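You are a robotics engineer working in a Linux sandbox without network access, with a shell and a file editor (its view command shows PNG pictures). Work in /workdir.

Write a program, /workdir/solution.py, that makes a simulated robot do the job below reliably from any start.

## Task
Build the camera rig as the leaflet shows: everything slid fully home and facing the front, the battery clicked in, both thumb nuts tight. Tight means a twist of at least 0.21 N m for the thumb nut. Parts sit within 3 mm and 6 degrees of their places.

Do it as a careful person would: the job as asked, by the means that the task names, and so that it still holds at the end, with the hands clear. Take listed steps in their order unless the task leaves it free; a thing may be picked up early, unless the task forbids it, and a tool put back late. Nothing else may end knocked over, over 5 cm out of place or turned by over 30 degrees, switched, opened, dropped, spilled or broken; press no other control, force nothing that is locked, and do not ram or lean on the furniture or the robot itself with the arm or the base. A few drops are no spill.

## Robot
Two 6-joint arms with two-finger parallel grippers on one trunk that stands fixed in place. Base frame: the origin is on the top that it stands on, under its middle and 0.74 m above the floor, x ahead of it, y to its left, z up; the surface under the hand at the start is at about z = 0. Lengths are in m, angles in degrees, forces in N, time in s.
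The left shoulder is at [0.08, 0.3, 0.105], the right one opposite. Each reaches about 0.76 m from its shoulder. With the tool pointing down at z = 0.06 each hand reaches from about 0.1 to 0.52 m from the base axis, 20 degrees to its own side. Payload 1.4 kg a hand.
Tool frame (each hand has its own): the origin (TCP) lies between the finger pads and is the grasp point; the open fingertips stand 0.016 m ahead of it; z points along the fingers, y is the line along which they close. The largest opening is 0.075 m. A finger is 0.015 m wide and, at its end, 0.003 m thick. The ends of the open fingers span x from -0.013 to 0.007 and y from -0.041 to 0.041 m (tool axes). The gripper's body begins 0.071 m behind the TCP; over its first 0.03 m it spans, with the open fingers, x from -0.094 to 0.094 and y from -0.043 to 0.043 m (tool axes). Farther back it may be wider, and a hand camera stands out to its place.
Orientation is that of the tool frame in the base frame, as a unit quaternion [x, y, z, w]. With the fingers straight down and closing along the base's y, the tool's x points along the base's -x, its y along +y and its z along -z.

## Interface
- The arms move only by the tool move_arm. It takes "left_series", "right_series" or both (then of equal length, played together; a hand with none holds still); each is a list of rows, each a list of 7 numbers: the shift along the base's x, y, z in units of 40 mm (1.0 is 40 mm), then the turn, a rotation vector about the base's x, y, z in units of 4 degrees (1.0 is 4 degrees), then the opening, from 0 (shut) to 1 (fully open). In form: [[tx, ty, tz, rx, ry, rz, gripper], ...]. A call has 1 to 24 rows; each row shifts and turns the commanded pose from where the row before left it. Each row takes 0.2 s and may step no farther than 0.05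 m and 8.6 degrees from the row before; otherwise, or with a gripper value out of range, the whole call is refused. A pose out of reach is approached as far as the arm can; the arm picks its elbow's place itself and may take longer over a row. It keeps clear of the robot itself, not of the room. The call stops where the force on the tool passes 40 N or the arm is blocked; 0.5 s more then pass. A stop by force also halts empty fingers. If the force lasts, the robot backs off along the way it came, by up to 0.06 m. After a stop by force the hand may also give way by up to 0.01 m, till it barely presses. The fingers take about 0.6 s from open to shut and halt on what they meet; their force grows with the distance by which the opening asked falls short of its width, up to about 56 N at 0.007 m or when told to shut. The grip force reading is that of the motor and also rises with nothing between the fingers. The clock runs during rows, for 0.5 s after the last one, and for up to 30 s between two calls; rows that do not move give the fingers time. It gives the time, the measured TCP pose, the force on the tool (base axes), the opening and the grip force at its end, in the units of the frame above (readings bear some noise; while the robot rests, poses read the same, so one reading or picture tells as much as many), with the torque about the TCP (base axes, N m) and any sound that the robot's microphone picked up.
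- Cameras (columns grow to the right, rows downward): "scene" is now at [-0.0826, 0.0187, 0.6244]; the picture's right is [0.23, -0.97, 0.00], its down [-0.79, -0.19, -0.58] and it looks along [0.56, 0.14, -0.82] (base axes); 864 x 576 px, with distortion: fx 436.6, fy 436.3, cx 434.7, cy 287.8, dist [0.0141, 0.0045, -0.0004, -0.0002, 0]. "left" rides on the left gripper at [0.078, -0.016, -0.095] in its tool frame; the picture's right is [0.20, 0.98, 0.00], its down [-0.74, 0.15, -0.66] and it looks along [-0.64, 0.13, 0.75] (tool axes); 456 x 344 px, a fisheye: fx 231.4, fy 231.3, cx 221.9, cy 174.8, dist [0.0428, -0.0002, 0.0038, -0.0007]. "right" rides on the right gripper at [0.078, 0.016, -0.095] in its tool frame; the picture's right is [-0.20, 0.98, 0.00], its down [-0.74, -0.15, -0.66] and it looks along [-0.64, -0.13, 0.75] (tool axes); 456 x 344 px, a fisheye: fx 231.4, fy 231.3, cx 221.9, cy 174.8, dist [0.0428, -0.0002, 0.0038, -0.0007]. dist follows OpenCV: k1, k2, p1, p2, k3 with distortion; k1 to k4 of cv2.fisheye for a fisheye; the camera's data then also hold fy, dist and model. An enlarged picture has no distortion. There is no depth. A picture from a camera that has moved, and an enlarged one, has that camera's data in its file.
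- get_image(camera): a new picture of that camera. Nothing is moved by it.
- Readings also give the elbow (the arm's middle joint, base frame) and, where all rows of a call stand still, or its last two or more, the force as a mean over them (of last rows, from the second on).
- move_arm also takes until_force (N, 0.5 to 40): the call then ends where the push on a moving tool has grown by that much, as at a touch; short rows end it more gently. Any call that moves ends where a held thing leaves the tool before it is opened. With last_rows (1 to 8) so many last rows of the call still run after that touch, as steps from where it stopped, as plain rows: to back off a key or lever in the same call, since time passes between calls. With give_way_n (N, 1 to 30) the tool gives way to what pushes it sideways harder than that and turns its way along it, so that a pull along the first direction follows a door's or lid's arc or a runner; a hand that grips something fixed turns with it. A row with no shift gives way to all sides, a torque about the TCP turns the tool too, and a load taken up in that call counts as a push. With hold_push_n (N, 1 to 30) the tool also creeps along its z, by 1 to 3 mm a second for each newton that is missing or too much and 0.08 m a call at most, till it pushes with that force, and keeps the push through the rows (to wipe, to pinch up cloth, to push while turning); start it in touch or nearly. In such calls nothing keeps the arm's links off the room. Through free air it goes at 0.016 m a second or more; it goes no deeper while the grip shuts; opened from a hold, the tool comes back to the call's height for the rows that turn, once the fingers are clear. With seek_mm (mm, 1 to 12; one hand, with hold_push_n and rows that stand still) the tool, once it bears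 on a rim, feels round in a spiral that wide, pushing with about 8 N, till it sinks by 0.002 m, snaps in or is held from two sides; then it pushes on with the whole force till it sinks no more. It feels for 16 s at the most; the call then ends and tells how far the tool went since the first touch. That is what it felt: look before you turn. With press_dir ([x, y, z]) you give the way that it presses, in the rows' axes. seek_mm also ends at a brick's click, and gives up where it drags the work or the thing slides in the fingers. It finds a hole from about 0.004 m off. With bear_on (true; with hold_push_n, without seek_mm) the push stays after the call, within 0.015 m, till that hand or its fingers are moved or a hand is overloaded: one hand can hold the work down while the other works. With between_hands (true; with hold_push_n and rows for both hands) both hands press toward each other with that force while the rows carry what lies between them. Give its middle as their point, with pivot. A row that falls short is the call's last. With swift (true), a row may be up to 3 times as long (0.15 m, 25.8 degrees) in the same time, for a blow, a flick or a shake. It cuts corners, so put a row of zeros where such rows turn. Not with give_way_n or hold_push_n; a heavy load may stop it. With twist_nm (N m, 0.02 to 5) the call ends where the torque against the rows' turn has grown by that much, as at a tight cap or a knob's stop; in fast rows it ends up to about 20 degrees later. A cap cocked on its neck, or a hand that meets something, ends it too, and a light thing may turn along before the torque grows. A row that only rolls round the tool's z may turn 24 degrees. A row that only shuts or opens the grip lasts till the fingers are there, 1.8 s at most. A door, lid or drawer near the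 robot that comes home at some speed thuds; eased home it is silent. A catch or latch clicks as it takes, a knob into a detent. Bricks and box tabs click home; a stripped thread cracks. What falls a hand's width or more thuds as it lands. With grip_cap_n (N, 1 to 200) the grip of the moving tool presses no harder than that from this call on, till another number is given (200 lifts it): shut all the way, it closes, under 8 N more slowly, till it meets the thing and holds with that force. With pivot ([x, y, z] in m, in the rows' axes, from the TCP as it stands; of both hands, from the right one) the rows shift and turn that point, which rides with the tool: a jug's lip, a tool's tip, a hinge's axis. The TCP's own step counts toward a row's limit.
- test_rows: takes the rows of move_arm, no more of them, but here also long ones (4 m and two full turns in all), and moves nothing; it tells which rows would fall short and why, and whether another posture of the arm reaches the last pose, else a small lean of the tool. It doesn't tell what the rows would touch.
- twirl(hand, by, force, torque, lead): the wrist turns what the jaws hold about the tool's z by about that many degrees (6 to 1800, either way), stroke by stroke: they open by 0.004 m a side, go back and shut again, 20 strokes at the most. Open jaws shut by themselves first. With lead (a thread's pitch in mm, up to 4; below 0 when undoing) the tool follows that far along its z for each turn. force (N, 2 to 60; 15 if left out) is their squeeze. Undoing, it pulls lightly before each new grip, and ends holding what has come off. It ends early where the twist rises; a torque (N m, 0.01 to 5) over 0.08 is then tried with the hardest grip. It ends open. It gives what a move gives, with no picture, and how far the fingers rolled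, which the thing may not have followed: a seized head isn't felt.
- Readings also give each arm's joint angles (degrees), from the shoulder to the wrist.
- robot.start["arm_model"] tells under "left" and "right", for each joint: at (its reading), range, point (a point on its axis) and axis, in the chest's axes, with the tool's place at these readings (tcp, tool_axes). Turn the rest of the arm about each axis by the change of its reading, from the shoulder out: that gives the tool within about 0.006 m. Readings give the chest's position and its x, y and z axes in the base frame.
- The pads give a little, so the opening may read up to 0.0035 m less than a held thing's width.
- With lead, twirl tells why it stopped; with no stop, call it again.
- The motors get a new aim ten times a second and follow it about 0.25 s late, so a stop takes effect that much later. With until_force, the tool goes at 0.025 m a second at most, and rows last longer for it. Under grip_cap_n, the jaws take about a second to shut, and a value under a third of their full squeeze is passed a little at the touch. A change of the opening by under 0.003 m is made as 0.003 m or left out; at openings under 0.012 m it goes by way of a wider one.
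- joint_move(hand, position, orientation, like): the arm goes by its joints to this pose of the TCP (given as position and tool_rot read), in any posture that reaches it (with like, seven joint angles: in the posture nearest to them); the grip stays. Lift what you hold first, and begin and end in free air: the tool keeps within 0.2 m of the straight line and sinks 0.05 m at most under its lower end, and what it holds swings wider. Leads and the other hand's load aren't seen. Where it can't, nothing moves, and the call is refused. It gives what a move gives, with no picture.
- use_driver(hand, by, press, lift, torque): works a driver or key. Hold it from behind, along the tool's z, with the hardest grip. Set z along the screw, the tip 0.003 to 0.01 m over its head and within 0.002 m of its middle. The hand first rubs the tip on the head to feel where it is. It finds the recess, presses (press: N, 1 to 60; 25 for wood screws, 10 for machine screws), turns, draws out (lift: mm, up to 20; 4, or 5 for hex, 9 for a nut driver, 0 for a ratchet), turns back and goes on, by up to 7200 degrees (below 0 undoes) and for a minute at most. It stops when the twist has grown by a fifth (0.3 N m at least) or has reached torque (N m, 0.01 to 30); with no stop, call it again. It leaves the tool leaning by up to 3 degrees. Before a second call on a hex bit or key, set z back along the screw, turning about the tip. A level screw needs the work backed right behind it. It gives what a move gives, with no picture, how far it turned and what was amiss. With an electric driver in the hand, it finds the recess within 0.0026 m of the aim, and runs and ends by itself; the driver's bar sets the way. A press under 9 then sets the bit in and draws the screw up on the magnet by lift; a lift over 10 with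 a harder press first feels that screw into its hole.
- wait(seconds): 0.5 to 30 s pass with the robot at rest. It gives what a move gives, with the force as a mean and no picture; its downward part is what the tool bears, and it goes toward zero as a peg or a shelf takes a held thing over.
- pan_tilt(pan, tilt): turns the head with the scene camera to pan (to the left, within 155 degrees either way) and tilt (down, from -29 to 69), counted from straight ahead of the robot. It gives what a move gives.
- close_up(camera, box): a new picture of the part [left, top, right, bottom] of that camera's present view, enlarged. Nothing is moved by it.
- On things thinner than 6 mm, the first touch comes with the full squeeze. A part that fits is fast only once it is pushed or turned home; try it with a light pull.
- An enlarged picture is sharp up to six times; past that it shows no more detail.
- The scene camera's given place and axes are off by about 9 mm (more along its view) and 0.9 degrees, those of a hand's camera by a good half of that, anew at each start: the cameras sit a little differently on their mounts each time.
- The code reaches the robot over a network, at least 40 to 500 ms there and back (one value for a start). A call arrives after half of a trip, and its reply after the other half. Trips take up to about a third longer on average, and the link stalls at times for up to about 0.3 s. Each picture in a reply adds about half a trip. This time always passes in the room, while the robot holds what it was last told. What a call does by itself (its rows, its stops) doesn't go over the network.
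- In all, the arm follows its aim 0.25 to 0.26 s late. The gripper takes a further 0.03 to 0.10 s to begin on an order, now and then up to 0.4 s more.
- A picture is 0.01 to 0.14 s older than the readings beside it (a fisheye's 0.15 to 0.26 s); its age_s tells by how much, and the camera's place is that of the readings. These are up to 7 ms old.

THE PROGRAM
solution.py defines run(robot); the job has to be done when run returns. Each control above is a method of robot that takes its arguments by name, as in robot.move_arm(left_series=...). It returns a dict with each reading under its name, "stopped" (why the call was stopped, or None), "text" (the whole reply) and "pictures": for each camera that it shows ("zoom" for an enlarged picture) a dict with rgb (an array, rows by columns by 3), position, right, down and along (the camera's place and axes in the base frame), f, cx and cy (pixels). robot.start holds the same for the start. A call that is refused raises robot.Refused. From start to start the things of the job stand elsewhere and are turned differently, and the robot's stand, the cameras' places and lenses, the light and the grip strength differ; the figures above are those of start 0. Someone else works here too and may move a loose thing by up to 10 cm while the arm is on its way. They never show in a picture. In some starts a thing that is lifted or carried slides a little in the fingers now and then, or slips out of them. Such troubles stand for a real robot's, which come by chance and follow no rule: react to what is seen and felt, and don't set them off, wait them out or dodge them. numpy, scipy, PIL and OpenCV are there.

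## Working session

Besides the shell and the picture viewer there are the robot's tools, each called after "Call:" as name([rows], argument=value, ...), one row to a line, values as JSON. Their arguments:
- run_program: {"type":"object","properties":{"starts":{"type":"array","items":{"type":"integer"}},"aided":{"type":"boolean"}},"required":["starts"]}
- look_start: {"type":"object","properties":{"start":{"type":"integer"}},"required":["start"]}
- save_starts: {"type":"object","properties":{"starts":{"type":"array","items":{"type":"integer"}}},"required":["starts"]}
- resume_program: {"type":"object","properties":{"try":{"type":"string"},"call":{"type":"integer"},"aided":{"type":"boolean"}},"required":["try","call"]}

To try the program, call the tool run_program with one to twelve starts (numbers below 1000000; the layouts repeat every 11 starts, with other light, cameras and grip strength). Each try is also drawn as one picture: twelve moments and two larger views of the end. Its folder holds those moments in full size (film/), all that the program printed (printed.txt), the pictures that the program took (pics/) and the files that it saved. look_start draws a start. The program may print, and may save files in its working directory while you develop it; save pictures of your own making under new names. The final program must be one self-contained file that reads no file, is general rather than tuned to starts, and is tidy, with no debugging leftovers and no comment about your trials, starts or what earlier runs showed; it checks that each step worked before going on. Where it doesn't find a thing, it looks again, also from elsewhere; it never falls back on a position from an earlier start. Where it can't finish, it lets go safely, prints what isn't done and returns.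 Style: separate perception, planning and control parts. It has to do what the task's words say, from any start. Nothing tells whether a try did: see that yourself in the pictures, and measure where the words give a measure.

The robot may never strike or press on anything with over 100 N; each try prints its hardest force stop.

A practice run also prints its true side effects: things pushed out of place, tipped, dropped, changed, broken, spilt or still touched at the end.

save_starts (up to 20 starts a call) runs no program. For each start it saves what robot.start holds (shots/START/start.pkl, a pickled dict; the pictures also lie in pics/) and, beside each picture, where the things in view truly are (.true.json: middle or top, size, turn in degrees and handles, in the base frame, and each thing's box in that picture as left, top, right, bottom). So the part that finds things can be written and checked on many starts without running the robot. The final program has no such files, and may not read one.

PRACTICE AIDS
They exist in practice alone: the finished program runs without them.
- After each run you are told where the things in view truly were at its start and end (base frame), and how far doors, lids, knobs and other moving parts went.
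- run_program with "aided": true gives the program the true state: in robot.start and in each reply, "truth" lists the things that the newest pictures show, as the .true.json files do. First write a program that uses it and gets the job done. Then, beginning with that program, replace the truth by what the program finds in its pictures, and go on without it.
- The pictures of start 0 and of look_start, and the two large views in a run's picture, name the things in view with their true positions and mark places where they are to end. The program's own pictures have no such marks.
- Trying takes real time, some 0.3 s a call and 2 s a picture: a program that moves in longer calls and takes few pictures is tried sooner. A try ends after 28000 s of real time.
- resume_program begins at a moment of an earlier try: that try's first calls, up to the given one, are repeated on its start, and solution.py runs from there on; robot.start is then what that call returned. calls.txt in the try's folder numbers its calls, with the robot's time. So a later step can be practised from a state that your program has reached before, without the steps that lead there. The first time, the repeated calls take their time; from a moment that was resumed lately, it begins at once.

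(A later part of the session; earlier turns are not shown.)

```bash
cd /workdir && cat src/d_vision.py src/e_belief.py
```

```text
# =====================================================================================
# Perception: fitting models to the edges in pictures
# =====================================================================================

class View:
    """A picture with its lens and with the camera's place as the robot gives it."""

    def __init__(self, picture, camera):
        self.camera, self.rgb = camera, np.asarray(picture["rgb"])
        axes = np.array([picture["right"], picture["down"], picture["along"]], float).T
        self.given = pose(picture["position"], Rotation.from_matrix(axes).as_matrix())
        self.f = float(picture["f"])
        self.scale = np.array([self.f, picture.get("fy", self.f)], float)
        self.centre = np.array([picture["cx"], picture["cy"]], float)
        self.lens, self.dist = picture.get("model"), picture.get("dist")
        self.size = np.array(self.rgb.shape[1::-1])
        self._levels = []

    def project(self, points):
        """Pixels of points given in the camera's own axes."""
        z = points[..., 2:]
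        if self.lens == "fisheye":
            radius = np.linalg.norm(points[..., :2], axis=-1, keepdims=True) + 1e-12
            angle = np.minimum(np.arctan2(radius, z), 1.5)
            flat = points[..., :2] / radius * angle * np.polyval([*self.dist[::-1], 1], angle ** 2)
        else:
            flat = points[..., :2] / np.maximum(z, 1e-3)
            if self.lens is not None:
                k1, k2, p1, p2, k3 = self.dist
                square = (flat ** 2).sum(-1, keepdims=True)
                skew = 2 * flat * (flat @ [p2, p1])[..., None] + square * [p2, p1]
                flat = flat * np.polyval([k3, k2, k1, 1], square) + skew
        return flat * self.scale + self.centre

    def shows(self, pixels, border=2.0):
        inside = ((pixels > border) & (pixels < self.size - 1 - border)).all(-1)
        if self.lens == "fisheye":
            inside &= np.linalg.norm(pixels - self.centre, axis=-1) < 1.08 * self.f - border
        return inside

    def level(self, n):
        """The picture's log colours, halved n times."""
        if not self._levels:
            self._levels.append(np.log(cv2.GaussianBlur(self.rgb.astype(np.float32), (0, 0), 0.7) + DARK_FLOOR))
        while len(self._levels) <= n:
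            self._levels.append(cv2.pyrDown(self._levels[-1]))
        return self._levels[n]

    def sample(self, pixels, n=0):
        """Log colours at pixels (..., 2) of the full picture."""
        at = (pixels / 2 ** n).astype(np.float32).reshape(len(pixels), -1, 2)
        found = cv2.remap(self.level(n), at, None, cv2.INTER_LINEAR, borderMode=cv2.BORDER_REPLICATE)
        return found.reshape(pixels.shape[:-1] + (3,))


DARK_FLOOR = 12.0


def trace(models, poses, eye, rays):
    """What rays from an eye hit first: distances, normals, log colours and the models' numbers."""
    t = np.where(rays[:, 2] < -1e-3, -(eye[2] + 0.3 * MM) / np.minimum(rays[:, 2], -1e-3), np.inf)
    normals, which = np.tile(Z, (len(rays), 1)), np.full(len(rays), -1)
    colours = np.where(t[:, None] < 1.2, np.array(TABLE_COLOUR, float), np.nan)
    for i, (model, T) in enumerate(zip(models, poses)):
        hit, normal, solid = model.cast((eye - T[:3, 3]) @ T[:3, :3], rays @ T[:3, :3])
        first = hit < t
        t[first], which[first] = hit[first], i
        normals[first], colours[first] = normal[first] @ T[:3, :3].T, model.colours[solid[first]]
    return t, normals, np.log(colours + DARK_FLOOR), which


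class Edges:
    """The edge points of some models that one view should show."""

    def __init__(self, view, camera, models, poses, wanted, spacing, limit=260):
        eye, to_camera = camera[:3, 3], inv(camera)
        found = [(np.zeros((0, 3)),) * 3 + (np.zeros(0, int), np.zeros(0))]
        for i in wanted:
            T = poses[i]
            sharp, points, tangents = models[i].outline(apply(inv(T), eye))
            sharp, points, tangents = apply(T, sharp), apply(T, points), tangents @ T[:3, :3].T
            local = apply(to_camera, points)
            pixels = view.project(local)
            length = np.linalg.norm(view.project(local + Model.STEP * tangents @ camera[:3, :3]) - pixels, axis=1)
            length *= view.shows(pixels, 4) & (local[:, 2] > 0.02)
            gap = max(spacing, length.sum() / (2 * limit))
            keep = np.flatnonzero(np.diff(np.floor(np.cumsum(np.minimum(length / gap, 1))), prepend=0) > 0)
            found.append((sharp[keep], points[keep], tangents[keep], np.full(len(keep), i),
                          Model.STEP * np.maximum(1, gap / length[keep])))
        sharp, points, tangents, body, span = [np.concatenate(column) for column in zip(*found)]
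        distance = np.linalg.norm(sharp - eye, axis=1)
        rays = unit(sharp - eye)
        across = unit(np.cross(rays, tangents))
        offset = across * (0.25 * MM / distance[:, None])
        t, normals, colours, which = [a.reshape((2, len(rays)) + a.shape[1:]) for a in
                                      trace(models, poses, eye, unit(np.vstack([rays + offset, rays - offset])))]
        slack = 0.5 * MM + 0.6 * MM / np.maximum(np.abs((normals * rays).sum(-1)), 0.06)
        step = colours[0] - colours[1]
        bend = (normals[0] * normals[1]).sum(1) < 0.9
        jump = np.minimum(t.max(0), 9) - np.minimum(t.min(0), 9) > 2 * MM + slack.max(0)
        paint = np.nan_to_num(np.abs(step).max(1), nan=1) > 0.2
        keep = ((t > distance - slack).all(0) & ((which == body) & (t < distance + slack)).any(0)
                & (bend | jump | paint))
        self.view, self.points, self.body, self.span = view, points[keep], body[keep], span[keep]
        self.step, self.distance, across = np.nan_to_num(step[keep]), distance[keep], across[keep]
        self.plain = (~paint & ~bend)[keep]
        local = apply(to_camera, self.points)
        self.pixels = view.project(local)
        slopes = np.stack([view.project(local + 1e-5 * axis) - self.pixels for axis in camera[:3, :3]], 2) / 1e-5
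        along = unit((slopes @ tangents[keep, :, None])[..., 0])
        self.normals = along[:, ::-1] * [1, -1]
        self.normals *= np.sign((self.normals * (slopes @ across[..., None])[..., 0]).sum(1))[:, None]
        self.gradient = (self.normals[:, None] @ slopes)[:, 0]

    def peaks(self, level, reach, count=5):
        """The picture's edges across each point: their offsets in pixels and how well they suit it (0 to 1)."""
        size = 2 ** level
        offsets = np.arange(-reach - 2, reach + 3) * size
        along = self.normals[:, ::-1] * [1, -1]
        pixels = (self.pixels[:, None, None] + offsets[:, None, None] * self.normals[:, None, None]
                  + (np.arange(-2, 3) * 1.3 * size)[:, None] * along[:, None, None])
        colours = self.view.sample(pixels, level)
        slope = colours[:, 2:] - colours[:, :-2]
        mean = slope.mean(2)
        light = mean.mean(2)
        expected_light = self.step.mean(1, keepdims=True)
        expected_hue = self.step - expected_light
        wrong_way = (np.abs(expected_light) > 0.7) & (light * expected_light < 0)
        grey = np.abs(light) * np.where(wrong_way, 0.15, 1.0)
        hue = np.maximum(((mean - light[..., None]) * unit(expected_hue)[:, None]).sum(2), 0)
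        coloured = np.linalg.norm(expected_hue, axis=1, keepdims=True) > 0.3
        strength = np.where(coloured, 0.8 * hue + 0.03 * grey, grey)
        skew = np.abs((colours[:, 1:-1, 3:] - colours[:, 1:-1, :2]).mean((2, 3))) * 0.5
        before, here, after = strength[:, :-2], strength[:, 1:-1], strength[:, 2:]
        weight = here ** 2 / (here ** 2 + 0.03 ** 2 + (1.5 * skew[:, 1:-1]) ** 2)
        weight *= 0.6 + 0.4 * here / (here + 0.15)
        weight *= (here > before) & (here >= after) & self.view.shows(pixels[:, 2:-2, 2], size)
        between = np.clip(0.5 * (before - after) / np.minimum(before - 2 * here + after, -1e-9), -0.5, 0.5)
        best = np.argsort(-weight, axis=1)[:, :count]
        return (np.take_along_axis(offsets[2:-2] + between * size, best, 1),
                np.take_along_axis(weight, best, 1))


class Fit:
    """Finds the unknowns that make models lie on the edges of pictures.

    place(x) gives the cameras' poses and the bodies' poses; x has a normal prior.
    Only the wanted bodies are fitted, the others just hide them.
    """

    def __init__(self, views, models, wanted, place, covariance, start=None):
        self.views, self.models, self.wanted, self.place = views, models, list(wanted), place
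        self.prior = np.linalg.inv(covariance)
        self.x = np.zeros(len(covariance)) if start is None else np.array(start, float)
        self.covariance = covariance
        self.random = np.random.default_rng(0)
        self.support, self.length, self.score = {}, {}, 0.0

    def motions(self):
        """Poses of cameras and bodies, and their twists per unknown."""
        cameras, poses = self.place(self.x)
        frames = np.array([*cameras, *poses])
        twists = np.zeros((len(frames), 6, len(self.x)))
        back = np.linalg.inv(frames)
        for k in range(len(self.x)):
            moved = self.place(self.x + 1e-6 * np.eye(len(self.x))[k])
            change = (np.array([*moved[0], *moved[1]]) - frames) @ back / 1e-6
            twists[:, :, k] = change[:, [0, 1, 2, 2, 0, 1], [3, 3, 3, 1, 2, 0]]
        return cameras, poses, twists[:len(cameras)], twists[len(cameras):]

    def measure(self, spread, spacing):
        """Edge candidates for all model points, searched as far as the covariance `spread` lets them stray."""
        cameras, poses, camera_twists, body_twists = self.motions()
        rows = []
        for view, camera, camera_twist in zip(self.views, cameras, camera_twists):
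            edges = Edges(view, camera, self.models, poses, self.wanted, spacing)
            if not len(edges.points):
                continue
            lever = np.hstack([edges.gradient, np.cross(edges.points, edges.gradient)])
            slopes = (lever[:, None] @ (body_twists[edges.body] - camera_twist))[:, 0]
            stray = 2.5 * np.percentile(np.sqrt(((slopes @ spread) * slopes).sum(1)), 85) + 3
            level = int(np.clip(np.ceil(np.log2(stray / 22)), 0, 3))
            offsets, weights = edges.peaks(level, int(min(stray / 2 ** level, 30)) + 1, 6)
            per_metre = np.linalg.norm(edges.gradient, axis=1)
            noise = np.hypot(0.8 * 2 ** level, 0.25 * MM * per_metre)
            worth = np.minimum(edges.span / (6 * MM), 1) * np.where(edges.plain, 0.4, 1.0)
            rows.append((slopes / noise[:, None], offsets / noise[:, None], weights, worth, edges.body, edges.span))
        return [np.concatenate(column) for column in zip(*rows)] if rows else None

    def search(self, slopes, offsets, weights, worth, spread):
        """The best step within the spread, by sifting random steps."""
        pick = self.random.permutation(len(slopes))[:350]
        share = worth[pick] * worth.sum() / worth[pick].sum()
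        slopes, half = slopes[pick].astype(np.float32), 80
        grid = np.arange(-half, half + 1) / 2
        row = (np.arange(len(pick)) * len(grid) + half)[None]
        root = np.linalg.cholesky(spread + 1e-14 * np.eye(len(spread)))
        steps = self.random.normal(size=(2500, len(spread))) @ root.T * 1.1
        for width, stride in ((2.2, 0.45), (1.8, 0.3), (1.5, 0.2), (1.3, 0.12), (1.1, 0.07), (1.0, 0.04)):
            table = (weights[pick, :, None] * np.exp(-0.5 * ((grid - offsets[pick, :, None]) / width) ** 2)).max(1)
            table = (np.log(0.25 + table) * share[:, None]).astype(np.float32).ravel()
            index = np.clip(np.rint(2 * steps.astype(np.float32) @ slopes.T), -half, half).astype(np.int32)
            total = self.x + steps
            value = table[index + row].sum(1) - 0.5 * ((total @ self.prior) * total).sum(1)
            best = steps[np.argsort(-value)[:40]]
            fresh = self.random.normal(size=(800, len(spread))) @ root.T * stride * self.random.uniform(0.2, 1, (800, 1))
            mates = best[self.random.integers(0, 40, (2, 800))]
            fresh += (mates[0] - mates[1]) * self.random.uniform(0, 0.8, (800, 1))
            steps = np.vstack([best, np.tile(best, (20, 1)) + fresh])
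        return best[0]

    def settle(self, step, slopes, offsets, weights, worth, body, span):
        for width in (2.0, 1.6, 1.3, 1.1, 1.0, 1.0, 1.0):
            near = weights * np.exp(-0.5 * ((offsets - (slopes @ step)[:, None]) / width) ** 2)
            trust = near / (near.sum(1, keepdims=True) + 0.25) * worth[:, None]
            information = slopes.T @ (slopes * trust.sum(1)[:, None]) + self.prior
            step = np.linalg.solve(information, slopes.T @ (trust * offsets).sum(1) - self.prior @ self.x)
        self.x, self.covariance = self.x + step, np.linalg.inv(information)
        match = near.max(1)
        for i in self.wanted:
            mine = body == i
            self.length[i] = span[mine].sum()
            self.support[i] = (match * worth)[mine].sum() / (worth[mine].sum() + 1e-9)
        self.score = (np.log(0.25 + match) * worth).sum() / worth.sum() - math.log(0.25)

    def run(self, spread=None, searches=2, spacing=5.0):
        spread = self.covariance if spread is None else spread
        for round_ in range(searches + 2):
            found = self.measure(spread, spacing)
            if found is None:
                self.support, self.length = {i: 0.0 for i in self.wanted}, {i: 0.0 for i in self.wanted}
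                break
            step = self.search(*found[:4], spread) if round_ < searches else np.zeros(len(self.x))
            self.settle(step, *found)
            narrowed = spread / 9 + self.covariance
            spread = narrowed if round_ + 1 < searches else 2 * self.covariance
        return self


# =====================================================================================
# Perception: one Kalman filter for the arms, the cameras and the things
# =====================================================================================

def adjoint(T):
    """Takes a twist from the axes of a pose to the axes that the pose is given in."""
    x, y, z = T[:3, 3]
    A = np.zeros((6, 6))
    A[:3, :3] = A[3:, 3:] = T[:3, :3]
    A[:3, 3:] = np.array([[0, -z, y], [z, 0, -x], [-y, x, 0]]) @ T[:3, :3]
    return A


def scatter(deviations, axes):
    """The covariance of a frame's twist, from its deviations about some axes within the frame."""
    root = adjoint(axes) * deviations
    return root @ root.T


class Belief:
    """The joint covariance of the errors of all frames."""

    def __init__(self):
        self.owners, self.covariance = [], np.zeros((0, 0))

    def add(self, owner, deviations):
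        first = len(self.covariance)
        self.owners.append(owner)
        self.covariance = np.pad(self.covariance, (0, len(deviations)))
        slots = slice(first, len(self.covariance))
        self.covariance[slots, slots] = np.diag(deviations ** 2)
        return slots

    def transform(self, slots, rows):
        """Makes some unknowns stand for the given combinations of all unknowns."""
        self.covariance[slots] = rows @ self.covariance
        self.covariance[:, slots] = self.covariance @ rows.T

    def scale(self, slots, factor):
        self.covariance[slots] *= factor
        self.covariance[:, slots] *= factor

    def update(self, frame, origin, seen, information, pull):
        """Takes in a measurement of a frame's pose against an origin, as a twist from the pose `seen`."""
        total = np.zeros(len(self.covariance))
        for _ in range(2):
            slopes = frame.slopes(origin)
            across = self.covariance @ slopes.T
            gain = across @ np.linalg.inv(np.eye(6) + information @ slopes @ across)
            present = pose_twist(inv(seen) @ frame.pose_in(origin))
            step = gain @ (pull + information @ (slopes @ total - present)) - total
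            for owner in self.owners:
                owner.nudge(step[owner.slots])
            total += step
        self.covariance = self.covariance - gain @ information @ across.T
        self.covariance = (self.covariance + self.covariance.T) / 2


class Frame:
    """A pose that is fixed to a parent (None: the table) and is known up to a small twist."""

    def __init__(self, belief, parent, local, deviations):
        self.belief, self.parent, self.local = belief, parent, local
        self.slots = belief.add(self, deviations)

    def pose(self):
        return self.local if self.parent is None else self.parent.pose() @ self.local

    def pose_in(self, origin):
        return self.pose() if origin is None else inv(origin.pose()) @ self.pose()

    def twists(self):
        """How the frame moves, in base axes, with each unknown of the belief."""
        twists = np.zeros((6, len(self.belief.covariance))) if self.parent is None else self.parent.twists()
        twists[:, self.slots] += adjoint(self.pose())
        return twists

    def slopes(self, origin):
        """How the frame moves against an origin, in its own axes, with each unknown."""
        return adjoint(inv(self.pose())) @ (self.twists() - (0 if origin is None else origin.twists()))

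    def doubt(self, origin):
        slopes = self.slopes(origin)
        return slopes @ self.belief.covariance @ slopes.T

    def nudge(self, step):
        self.local = self.local @ twist_pose(step)

    def attach(self, parent):
        """Lets the frame move with another parent from now on."""
        self.belief.transform(self.slots, self.slopes(parent))
        self.parent, self.local = parent, self.pose_in(parent)

    def place(self, parent, local, deviations):
        """Forgets where the frame was."""
        self.parent, self.local = parent, local
        self.belief.scale(self.slots, 0.0)
        self.loosen(deviations)

    def relabel(self, symmetry):
        """Describes the same thing by axes that are turned by one of its symmetries."""
        rows = np.zeros((6, len(self.belief.covariance)))
        rows[:, self.slots] = adjoint(inv(symmetry))
        self.belief.transform(self.slots, rows)
        self.local = self.local @ symmetry

    def loosen(self, deviations, axes=np.eye(4)):
        """Allows for an unseen motion, given about some axes within the frame."""
        self.belief.covariance[self.slots, self.slots] += scatter(deviations, axes)

    def expect(self, origin, local, deviations, axes=np.eye(4)):
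        """Takes in that the frame has about this pose against an origin."""
        root = adjoint(inv(axes)) / deviations[:, None]
        self.belief.update(self, origin, local, root.T @ root, np.zeros(6))


class Links:
    """The chain of an arm. Unknown are its footing, each joint's zero, and how each bends under its load."""

    MASSES = np.array([1.47, 0.98, 0.47, 0.4, 0.7])
    BACKLASH = 0.12 * DEG

    def __init__(self, belief, kinematics, q):
        self.kinematics, self.q, self.play = kinematics, q, 0.0
        self.base = Frame(belief, None, pose(kinematics.base + 3 * MM * Z, rot(-0.9 * DEG * Y)),
                          spread_of(np.array([8, 2.5, 3]), np.array([0.3, 0.5, 0.15])))
        self.errors = DEG * np.array([0, 0.2, 0.6, 0, 0, 0, 0, 0.045, 0.02, 0.47, 1.2, 0])
        self.slots = belief.add(self, DEG * np.array([0.2, 0.5, 0.5, 2, 0.8, 2, 0, 0.02, 0.03, 0.2, 0.3, 0.4]))

    def read(self, q):
        self.play = np.clip(self.play + q[0] - self.q[0], -self.BACKLASH, self.BACKLASH)
        self.q = q

    def gravity(self, q):
        """The torque that the arm's own weight puts on each joint."""
        points, axes, T = self.kinematics.chain(q)
        hand = T[..., :3, 3] - 0.04 * T[..., :3, 0] - 0.1 * T[..., :3, 2]
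        centres = np.concatenate([(points[..., 1:4, :] + points[..., 2:5, :]) / 2, points[..., 4:5, :], hand[..., None, :]], -2)
        carried = np.triu(np.ones((6, 6)))[:, 1:] * self.MASSES * 9.81
        moment = carried @ centres - carried.sum(1)[:, None] * points
        return moment[..., 0] * axes[..., 1] - moment[..., 1] * axes[..., 0]

    def bends(self, q):
        """True joint angles less the read ones."""
        return self.errors[:6] + self.errors[6:] * self.gravity(q)

    def footing(self):
        return self.base.pose() @ pose(-self.kinematics.base)

    def true_angles(self):
        return self.q + self.bends(self.q) - self.play * np.eye(6)[0]

    def pose(self):
        return self.footing() @ self.kinematics.tool(self.true_angles())

    def twists(self):
        points, axes, _ = self.kinematics.chain(self.true_angles())
        joints = adjoint(self.footing()) @ np.hstack([np.cross(points, axes), axes]).T
        twists = self.base.twists()
        twists[:, self.slots] += np.hstack([joints, joints * self.gravity(self.q)])
        return twists

    def nudge(self, step):
        self.errors = self.errors + step


class Slack(Frame):
    """What the chain's model leaves out; it changes as the arm moves."""

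    SIZE = spread_of(1.0, 0.3)

    def __init__(self, belief, links):
        super().__init__(belief, links, np.eye(4), self.SIZE)

    def fade(self, travel):
        keep = math.exp(-travel / 0.2 - min(travel / 0.05, 0.06))
        self.local = twist_pose(keep * pose_twist(self.local))
        self.belief.scale(self.slots, keep)
        self.loosen(self.SIZE * math.sqrt(1 - keep ** 2))


class Body(Frame):
    """One of the things. `grasp` tells how it is held, `joint` where it has been fitted, `astray` that it is missed."""

    def __init__(self, belief, kind, local, deviations):
        super().__init__(belief, None, local, deviations)
        self.kind, self.model = kind, MODELS[kind]
        self.grasp, self.joint, self.astray, self.setbacks = None, None, False, 0

    def relabel(self, symmetry):
        super().relabel(symmetry)
        if self.grasp is not None:
            self.grasp = self.grasp._replace(tool=inv(symmetry) @ self.grasp.tool)

    def centre(self):
        return apply(self.pose(), self.model.centre)

    def pieces(self):
        return [(self.model, np.eye(4))]

    def level_axes(self):
        """Axes at the thing's middle that lie like those of the base."""
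        return pose(self.model.centre, self.pose()[:3, :3].T)

    def play(self):
        """How the thing may have moved unseen: in the fingers, on its host or on the table."""
        if self.grasp is not None:
            return scatter(spread_of([4, 0.1, 4], [0.2, 7, 0.2]), self.grasp.pads())
        if self.parent is not None:
            way = 0.0 if self.joint is None else np.abs(self.joint.way)
            return scatter(spread_of(1 + 3 * way, 1.5), pose(self.model.centre))
        return scatter(spread_of([4, 4, 0.05], [0.05, 0.05, 4]), self.level_axes())
```

```bash
cd /workdir && cat src/f_world.py src/g_paths.py
```

```text
# =====================================================================================
# Perception: the arms, the cameras and the things, kept up to date by looking
# =====================================================================================

WIDEST = 0.075


def tool_reading(reply, hand):
    return pose(reply[hand + "_position"], Rotation.from_quat(reply[hand + "_tool_rot"]).as_matrix())


class Camera(Frame):
    """A camera on its mount; `wide` is a full picture of it, which tells its lens."""

    def __init__(self, belief, name, parent, local, deviations, wide):
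        super().__init__(belief, parent, local, deviations)
        self.name, self.wide = name, wide

    def pixels(self, points):
        return self.wide.project(apply(inv(self.pose()), points))

    def sees(self, point, border=10):
        return apply(inv(self.pose()), point)[2] > 0.03 and bool(self.wide.shows(self.pixels(point), border))

    def window(self, centre, radius):
        """The box in the full picture round a ball, or None if that takes about the whole picture."""
        size = self.wide.size
        pixels = self.pixels(centre + radius * np.vstack([self.pose()[:3, :2].T, -self.pose()[:3, :2].T]))
        shape = size / size[1] if self.name == "scene" else np.ones(2)
        half = max((np.ptp(pixels, axis=0) / shape).max(), size[1] / 7) * shape / 2
        if half[1] > 0.42 * size[1]:
            return None
        middle = np.clip((pixels.min(0) + pixels.max(0)) / 2, half + 1, size - half - 1)
        return [int(round(v)) for v in (*(middle - half), *(middle + half))]


class Arm:
    """What is known of one arm."""

    def __init__(self, belief, hand, start):
        self.hand, self.kinematics = hand, Kinematics(hand, start["arm_model"][hand])
        reading = tool_reading(start, hand)
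        self.q, self.width, self.load = self.kinematics.solve(reading)[0], start[hand + "_gripper_width"], None
        self.links = Links(belief, self.kinematics, self.q)
        self.tool = Slack(belief, self.links)
        self.tool.expect(None, reading, spread_of(4, 90))
        wide = View(start["pictures"][hand], hand)
        self.camera = Camera(belief, hand, self.tool, inv(reading) @ wide.given, spread_of(np.array([4, 4, 7]), 0.35), wide)

    def read(self, reply):
        q = self.kinematics.measure(reply[self.hand + "_joint angles"], tool_reading(reply, self.hand))
        self.tool.fade(stride(self.q, q))
        self.links.read(q)
        self.q, self.width = q, reply[self.hand + "_gripper_width"]

    def true_tool(self, q):
        """Where the tool truly is at these readings."""
        return self.links.footing() @ self.kinematics.tool(q + self.links.bends(q)) @ self.tool.local

    def posture_for(self, T, rough=False):
        """The readings at which the tool truly has this pose, and their room to the joints' ends."""
        q, room = self.kinematics.solve(inv(self.links.footing()) @ T @ inv(self.tool.local))
        q = q - (self.links.errors[:6] if rough else self.links.bends(q))
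        return q, np.minimum(room, np.minimum(q - self.kinematics.low, self.kinematics.high - q).min(-1))

    def tool_for(self, T):
        """The tool's pose that gives the load this pose."""
        return T @ inv(self.load.local)

    def folded(self, swing=110):
        """The posture in which the arm is drawn in, swung so many degrees to its own side."""
        return np.array([-self.kinematics.sign * swing, -25, 100, 75, 0, 0]) * DEG

    def hand_pieces(self, width):
        """Fingers and palm in the tool's axes."""
        return [(finger, shift(y=side * width / 2)) for side, finger in zip(SIDES, FINGERS)] + [(PALMS[self.hand], np.eye(4))]

    def link_piece(self, q):
        rods = [Drum(a / MM, b / MM, radius / MM, WHITE, drawn=False)
                for (a, b), radius in zip(self.kinematics.limbs(q), Kinematics.LIMB_RADII)]
        return Model(rods), inv(self.kinematics.tool(q))

    def fingers(self):
        return self.hand_pieces(self.width)[:2]

    def pieces(self):
        return self.hand_pieces(self.width) + [self.link_piece(self.q)]


class Sighting:
    """How well a frame's models fit one picture, and what that tells of its pose."""

    def __init__(self, world, view, camera, frame, pieces, leeway=0.0):
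        self.frame, self.camera, self.seen = frame, camera, frame.pose_in(camera)
        belief, eye = world.belief, camera.pose()
        corners = np.vstack([apply(local, model.corners) for model, local in pieces])
        centre, radius = corners.mean(0), np.linalg.norm(np.ptp(corners, axis=0)) / 2
        self.floor, self.leeway = scatter(spread_of(0.3, 0.3 * MM / radius / DEG), pose(centre)), leeway
        slopes = frame.slopes(camera)
        prior = slopes @ belief.covariance @ slopes.T + self.floor + leeway
        follow = belief.covariance @ slopes.T @ np.linalg.inv(prior)
        stray = 2.5 * math.sqrt(np.trace(prior[:3, :3]))
        others = [(other.pose(), other.slopes(None) @ follow, parts)
                  for other, parts in world.in_line(camera, frame, apply(frame.pose(), centre), radius + stray)]
        eye_follows = camera.slopes(None) @ follow

        def place(x):
            moved = eye @ twist_pose(eye_follows @ x)
            own = moved @ self.seen @ twist_pose(x)
            poses = [own @ local for _, local in pieces]
            for T, follows, parts in others:
                T = T @ twist_pose(follows @ x)
                poses += [T @ local for _, local in parts]
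            return [moved], poses

        models = [model for model, _ in pieces + [part for *_, parts in others for part in parts]]
        fit = Fit([view], models, range(len(pieces)), place, prior).run(searches=1 + (stray > 3 * MM) + (stray > 0.02))
        self.fit, self.score, self.length = fit, fit.score, sum(fit.length.values())
        self.shown = self.length > min(0.03, 1.5 * radius)
        self.good = self.shown and self.score > 0.5
        sharpness = np.linalg.inv(fit.covariance)
        self.information, self.pull = sharpness - fit.prior, sharpness @ fit.x

    def beats(self, other):
        """Whether this fit, which had more leeway, is clearly the better one."""
        return self.good and self.score > max(0.7, other.score + 0.06 + 0.008 / self.length) and self.length > 0.6 * other.length

    def believe(self):
        self.frame.belief.covariance[self.frame.slots, self.frame.slots] += self.leeway
        blur = np.linalg.inv(np.eye(6) + self.information @ self.floor)
        self.frame.belief.update(self.frame, self.camera, self.seen, blur @ self.information, blur @ self.pull)


class World:
    """Everything on the table."""

    def __init__(self, robot):
        self.robot, self.belief, self.bodies, self.setbacks = robot, Belief(), [], 0
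        self.wall, self.on_table = None, None
        self.arms = [Arm(self.belief, hand, robot.start) for hand in HANDS]
        wide = View(robot.start["pictures"]["scene"], "scene")
        self.neck = Frame(self.belief, None, wide.given, spread_of(0.3, 0.04))
        self.scene = Camera(self.belief, "scene", self.neck, np.eye(4), spread_of(np.array([6, 6, 12]), 0.7), wide)
        self.plates = Body(self.belief, "plates", np.eye(4), spread_of(0.3, 0.03))

    def add(self, kind, T, deviations):
        self.bodies.append(Body(self.belief, kind, T, deviations))
        return self.bodies[-1]

    def of_kind(self, kind):
        return [body for body in self.bodies if body.kind == kind]

    def read(self, reply):
        for arm in self.arms:
            arm.read(reply)

    def loose(self):
        return [body for body in self.bodies if body.kind in HANDLINGS and body.parent is None]

    def other(self, arm):
        return next(other for other in self.arms if other is not arm)

    def things(self, without=()):
        return [(POLE, np.eye(4))] + [(body.model, body.pose()) for body in self.bodies if body not in without]

    def obstacles(self, arm, without=()):
        """Models and poses of all that an arm has to keep off."""
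        other = self.other(arm)
        return self.things([arm.load, *without]) + [(model, other.tool.pose() @ local) for model, local in other.pieces()]

    def obstacles_when_parked(self, arm, without):
        """The same once the other arm is folded away."""
        other = self.other(arm)
        model, local = other.link_piece(other.folded())
        return self.things(without) + [(model, other.true_tool(other.folded()) @ local)]

    def family(self, body):
        """A thing and all that it is fitted on, from the stand up."""
        return (self.family(body.parent) if body.parent in self.bodies else []) + [body]

    def in_line(self, camera, frame, centre, radius):
        """The frames, with their pieces, that a camera sees before or behind a ball."""
        eye = camera.pose()[:3, 3]

        def cone(point, size):
            return unit(point - eye), math.asin(min(1.0, size / np.linalg.norm(point - eye)))

        axis, angle = cone(centre, radius)
        groups = [(body, body.pieces()) for body in self.bodies] + [(self.plates, [(POLE, np.eye(4))])] * (camera is not self.scene)
        groups += [(arm.tool, arm.fingers() if camera is arm.camera else arm.pieces()) for arm in self.arms]
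        for other, pieces in groups:
            cones = [cone(apply(other.pose() @ local, model.centre), model.radius) for model, local in pieces]
            near = [piece for piece, (way, width) in zip(pieces, cones)
                    if width > 1.5 or math.acos(np.clip(way @ axis, -1, 1)) < angle + width]
            if near and other is not frame:
                yield other, near

    def turn_head(self, pan, tilt):
        self.read(self.robot.pan_tilt(pan=float(np.clip(pan, -150, 150)), tilt=float(np.clip(tilt, -25, 68))))
        self.scene.wide = self.picture(self.scene)
        self.neck.place(None, self.scene.wide.given, spread_of(0.3, 0.04))
        return self.scene.wide

    def face(self, point):
        way = point - self.scene.pose()[:3, 3]
        return self.turn_head(math.atan2(point[1], point[0]) / DEG, math.atan2(-way[2], math.hypot(*way[:2])) / DEG)

    def picture(self, camera, centre=None, radius=None):
        """A new picture: the full one, or a ball enlarged."""
        if camera is self.scene and centre is not None and not camera.sees(centre, 70):
            self.face(centre)
        window = None if centre is None else camera.window(centre, radius)
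        if window is None:
            return View(self.robot.get_image(camera=camera.name)["pictures"][camera.name], camera.name)
        return View(self.robot.close_up(camera=camera.name, box=window)["pictures"]["zoom"], camera.name)

    def observe(self, view, camera, body):
        """Refines a thing by a picture; where it does not fit well, it may have moved a little."""
        best = Sighting(self, view, camera, body, body.pieces())
        for factor, enough in ((1.0, 1.0 if body.grasp is None else 1.2), (6.0, 0.75)):
            if best.shown and best.score < enough:
                wider = Sighting(self, view, camera, body, body.pieces(), factor * body.play())
                best = wider if wider.beats(best) else best
        if best.good:
            best.believe()
        return best

    def look(self, camera, bodies, centre=None, radius=None):
        """Takes one picture and refines these bodies by it, one after the other."""
        view = self.picture(camera, centre, radius)
        return {body: self.observe(view, camera, body) for body in bodies}

    def look_at(self, camera, body, along=()):
        stray = 2.5 * math.sqrt(np.linalg.eigvalsh(body.doubt(camera)[:3, :3])[-1])
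        return self.look(camera, [body, *along], body.centre(), body.model.radius + stray + 8 * MM)[body]

    def find_mount(self, arm):
        """Learns where a hand's camera sits from the open fingers that it shows."""
        view = self.picture(arm.camera, apply(arm.tool.pose(), [-0.005, 0, 0]), 0.058)
        sighting = Sighting(self, view, arm.camera, arm.tool, arm.fingers())
        if sighting.good:
            sighting.believe()
        return sighting.good


# =====================================================================================
# Planning: free space and paths
# =====================================================================================

LEVERS = np.array([0.5, 0.5, 0.42, 0.27, 0.2, 0.14])
FAR = 0.05


def stride(a, b):
    """About how far the hand travels between two postures."""
    return np.linalg.norm((b - a) * LEVERS, axis=-1)


def between(a, b, step):
    return a + np.linspace(0, 1, int(stride(a, b) / step) + 2)[:, None] * (b - a)


def distance_field(model, T):
    """The distance of points from a placed model; it is rough beyond `within`."""
    back = inv(T)

    def distance(points, within):
        local = apply(back, points)
        found = model.box_distance(local)
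        near = found < within
        if near.any():
            found[near] = model.distance(local[near])
        return found

    return distance


class Space:
    """Tells how far an arm, with a given opening and load, stays from everything else."""

    def __init__(self, arm, obstacles, wall, opening, load=None):
        self.arm, self.wall = arm, wall
        self.obstacles = [(distance_field(model, T), apply(T, model.centre), model.radius) for model, T in obstacles]
        parts = [(finger.skin(7 * MM) + side * opening / 2 * Y, 0.0) for side, finger in zip(SIDES, FINGERS)]
        parts.append((PALMS[arm.hand].skin(14 * MM), 4 * MM))
        if load is not None:
            parts.append((apply(load[1], load[0].skin(7 * MM)), 0.0))
        self.points = np.vstack([points for points, _ in parts])
        self.pads = np.concatenate([np.full(len(points), pad) for points, pad in parts])
        self.centres = (self.points.min(1) + self.points.max(1)) / 2
        self.radii = np.linalg.norm(self.points - self.centres[:, None], axis=2).max(1) + self.pads
        counts = (0, 6, 2, 6, 2, 2)
        self.bead_limb = np.repeat(np.arange(6), counts)
        self.bead_share = np.concatenate([(np.arange(n) + 1) / n for n in counts if n])[:, None]
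        self.bead_radii = Kinematics.LIMB_RADII[self.bead_limb] + 5 * MM

    def narrow(self, gaps, tools, centres, distance):
        """Lowers the gaps to those that the hand and its load leave to a distance field."""
        rough = distance(centres, gaps.max() + self.radii) - self.radii
        postures, groups = np.nonzero(rough < gaps[:, None])
        if len(postures):
            points = self.points[groups] @ tools[postures, :3, :3].transpose(0, 2, 1) + tools[postures, None, :3, 3]
            np.minimum.at(gaps, postures, distance(points, gaps.max() + 4 * MM).min(1) - self.pads[groups])

    def height(self, q):
        """About how far the hand and its load stay above the table."""
        tools = self.arm.true_tool(q)
        return (tools[:, 2, :3] @ self.centres.T - 0.5 * self.radii).min(1) + tools[:, 2, 3]

    def clearance(self, q, far=FAR):
        """The smallest gap in each posture (n, 6), or `far` where it is wider."""
        tools, read = self.arm.true_tool(q), self.arm.kinematics.tool(q)
        centres, read_centres = [self.centres @ T[:, :3, :3].transpose(0, 2, 1) + T[:, None, :3, 3] for T in (tools, read)]
        limbs = self.arm.kinematics.limbs(q)
        beads = limbs[:, self.bead_limb, 0] * (1 - self.bead_share) + limbs[:, self.bead_limb, 1] * self.bead_share
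        everything = np.concatenate([beads, centres], 1).reshape(-1, 3)
        low, high = everything.min(0), everything.max(0)
        fields = [lambda points, _: points[..., 2], lambda points, _: points @ self.wall[:3] + self.wall[3]]
        fields += [field for field, middle, radius in self.obstacles
                   if np.linalg.norm(middle - np.clip(middle, low, high)) < radius + far + 0.06]
        gaps = np.full(len(q), far)
        for distance in fields:
            np.minimum(gaps, (distance(beads, far + 0.06) - self.bead_radii).min(1), out=gaps)
            self.narrow(gaps, tools, centres, distance)
        for mount in MOUNTS:
            self.narrow(gaps, read, read_centres, distance_field(mount, np.eye(4)))
        for limb in (0, 1):
            start, along = limbs[:, None, limb, 0], limbs[:, None, limb, 1] - limbs[:, None, limb, 0]
            share = np.clip(((centres - start) * along).sum(2) / (along * along).sum(2), 0, 1)[..., None]
            own = np.linalg.norm(centres - start - share * along, axis=2) - Kinematics.LIMB_RADII[limb]
            np.minimum(gaps, (own - 0.7 * self.radii).min(1), out=gaps)
        return gaps


class Router:
    """Finds a way between two postures that keeps a gap to everything and a height above the table."""

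    def __init__(self, space, start, goal, wanted, height):
        self.space, self.kinematics, self.wanted, self.height = space, space.arm.kinematics, wanted, height
        self.ends = np.array([start, goal])
        self.end_gaps, self.end_heights = space.clearance(self.ends), space.height(self.ends)
        self.random = np.random.default_rng(1)

    def allowed(self, q):
        """Whether postures keep the gap and the height; both shrink toward the two ends to what these have."""
        away = stride(q[:, None], self.ends)
        gap = np.minimum(self.wanted, (np.minimum(self.end_gaps, 0.7 * self.end_gaps) - MM + 0.1 * away).min(1))
        height = np.minimum(self.height, (self.end_heights - 0.01 + 0.4 * away).min(1))
        return (self.space.clearance(q, self.wanted + MM) > gap) & (self.space.height(q) > height)

    def free(self, a, b):
        return all(self.allowed(between(a, b, step)).all() for step in (0.08, 0.012))

    def stops(self, count, width):
        """Free postures: above and behind both ends, and all round the straight way."""
        tools = self.kinematics.tool(self.ends)[self.random.integers(0, 2, count)]
        up, back = self.random.uniform(0, 0.15, (2, count, 1))
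        tools[:, :3, 3] += up * Z - back * tools[:, :3, 2]
        raised = self.kinematics.solve(tools)[0]
        along = self.ends[0] + self.random.uniform(-0.1, 1.1, (count, 1)) * (self.ends[1] - self.ends[0])
        along += width * self.random.uniform(0, 1, (count, 1)) * (self.random.normal(size=(count, 6)) - [0, 0.8, 0, 0, 0, 0])
        q = np.clip(np.vstack([raised, along]), self.kinematics.low + 3 * DEG, self.kinematics.high - 3 * DEG)
        q = q[self.allowed(q)]
        return q[np.argsort(stride(q[:, None], self.ends).sum(1) * self.random.uniform(1, 1.3, len(q)))]

    def find(self):
        if self.free(*self.ends):
            return list(self.ends)
        trees = [[self.ends[0]]], [[self.ends[1]]]
        for width in (0.4, 0.7, 1.0, 1.4):
            for stop in self.stops(25, width):
                joined = []
                for tree in trees:
                    nearest = sorted(tree[1:], key=lambda way: stride(way[-1], stop))[:2]
                    way = next((way for way in tree[:1] + nearest if self.free(way[-1], stop)), None)
                    if way:
                        tree.append(way + [stop])
                        joined.append(way)
                if len(joined) == 2:
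                    return self.shorten(joined[0] + [stop] + joined[1][::-1])
        return None

    def shorten(self, way):
        for i in range(len(way) - 2, 0, -1):
            if self.free(way[i - 1], way[i + 1]):
                del way[i]
        return way
```

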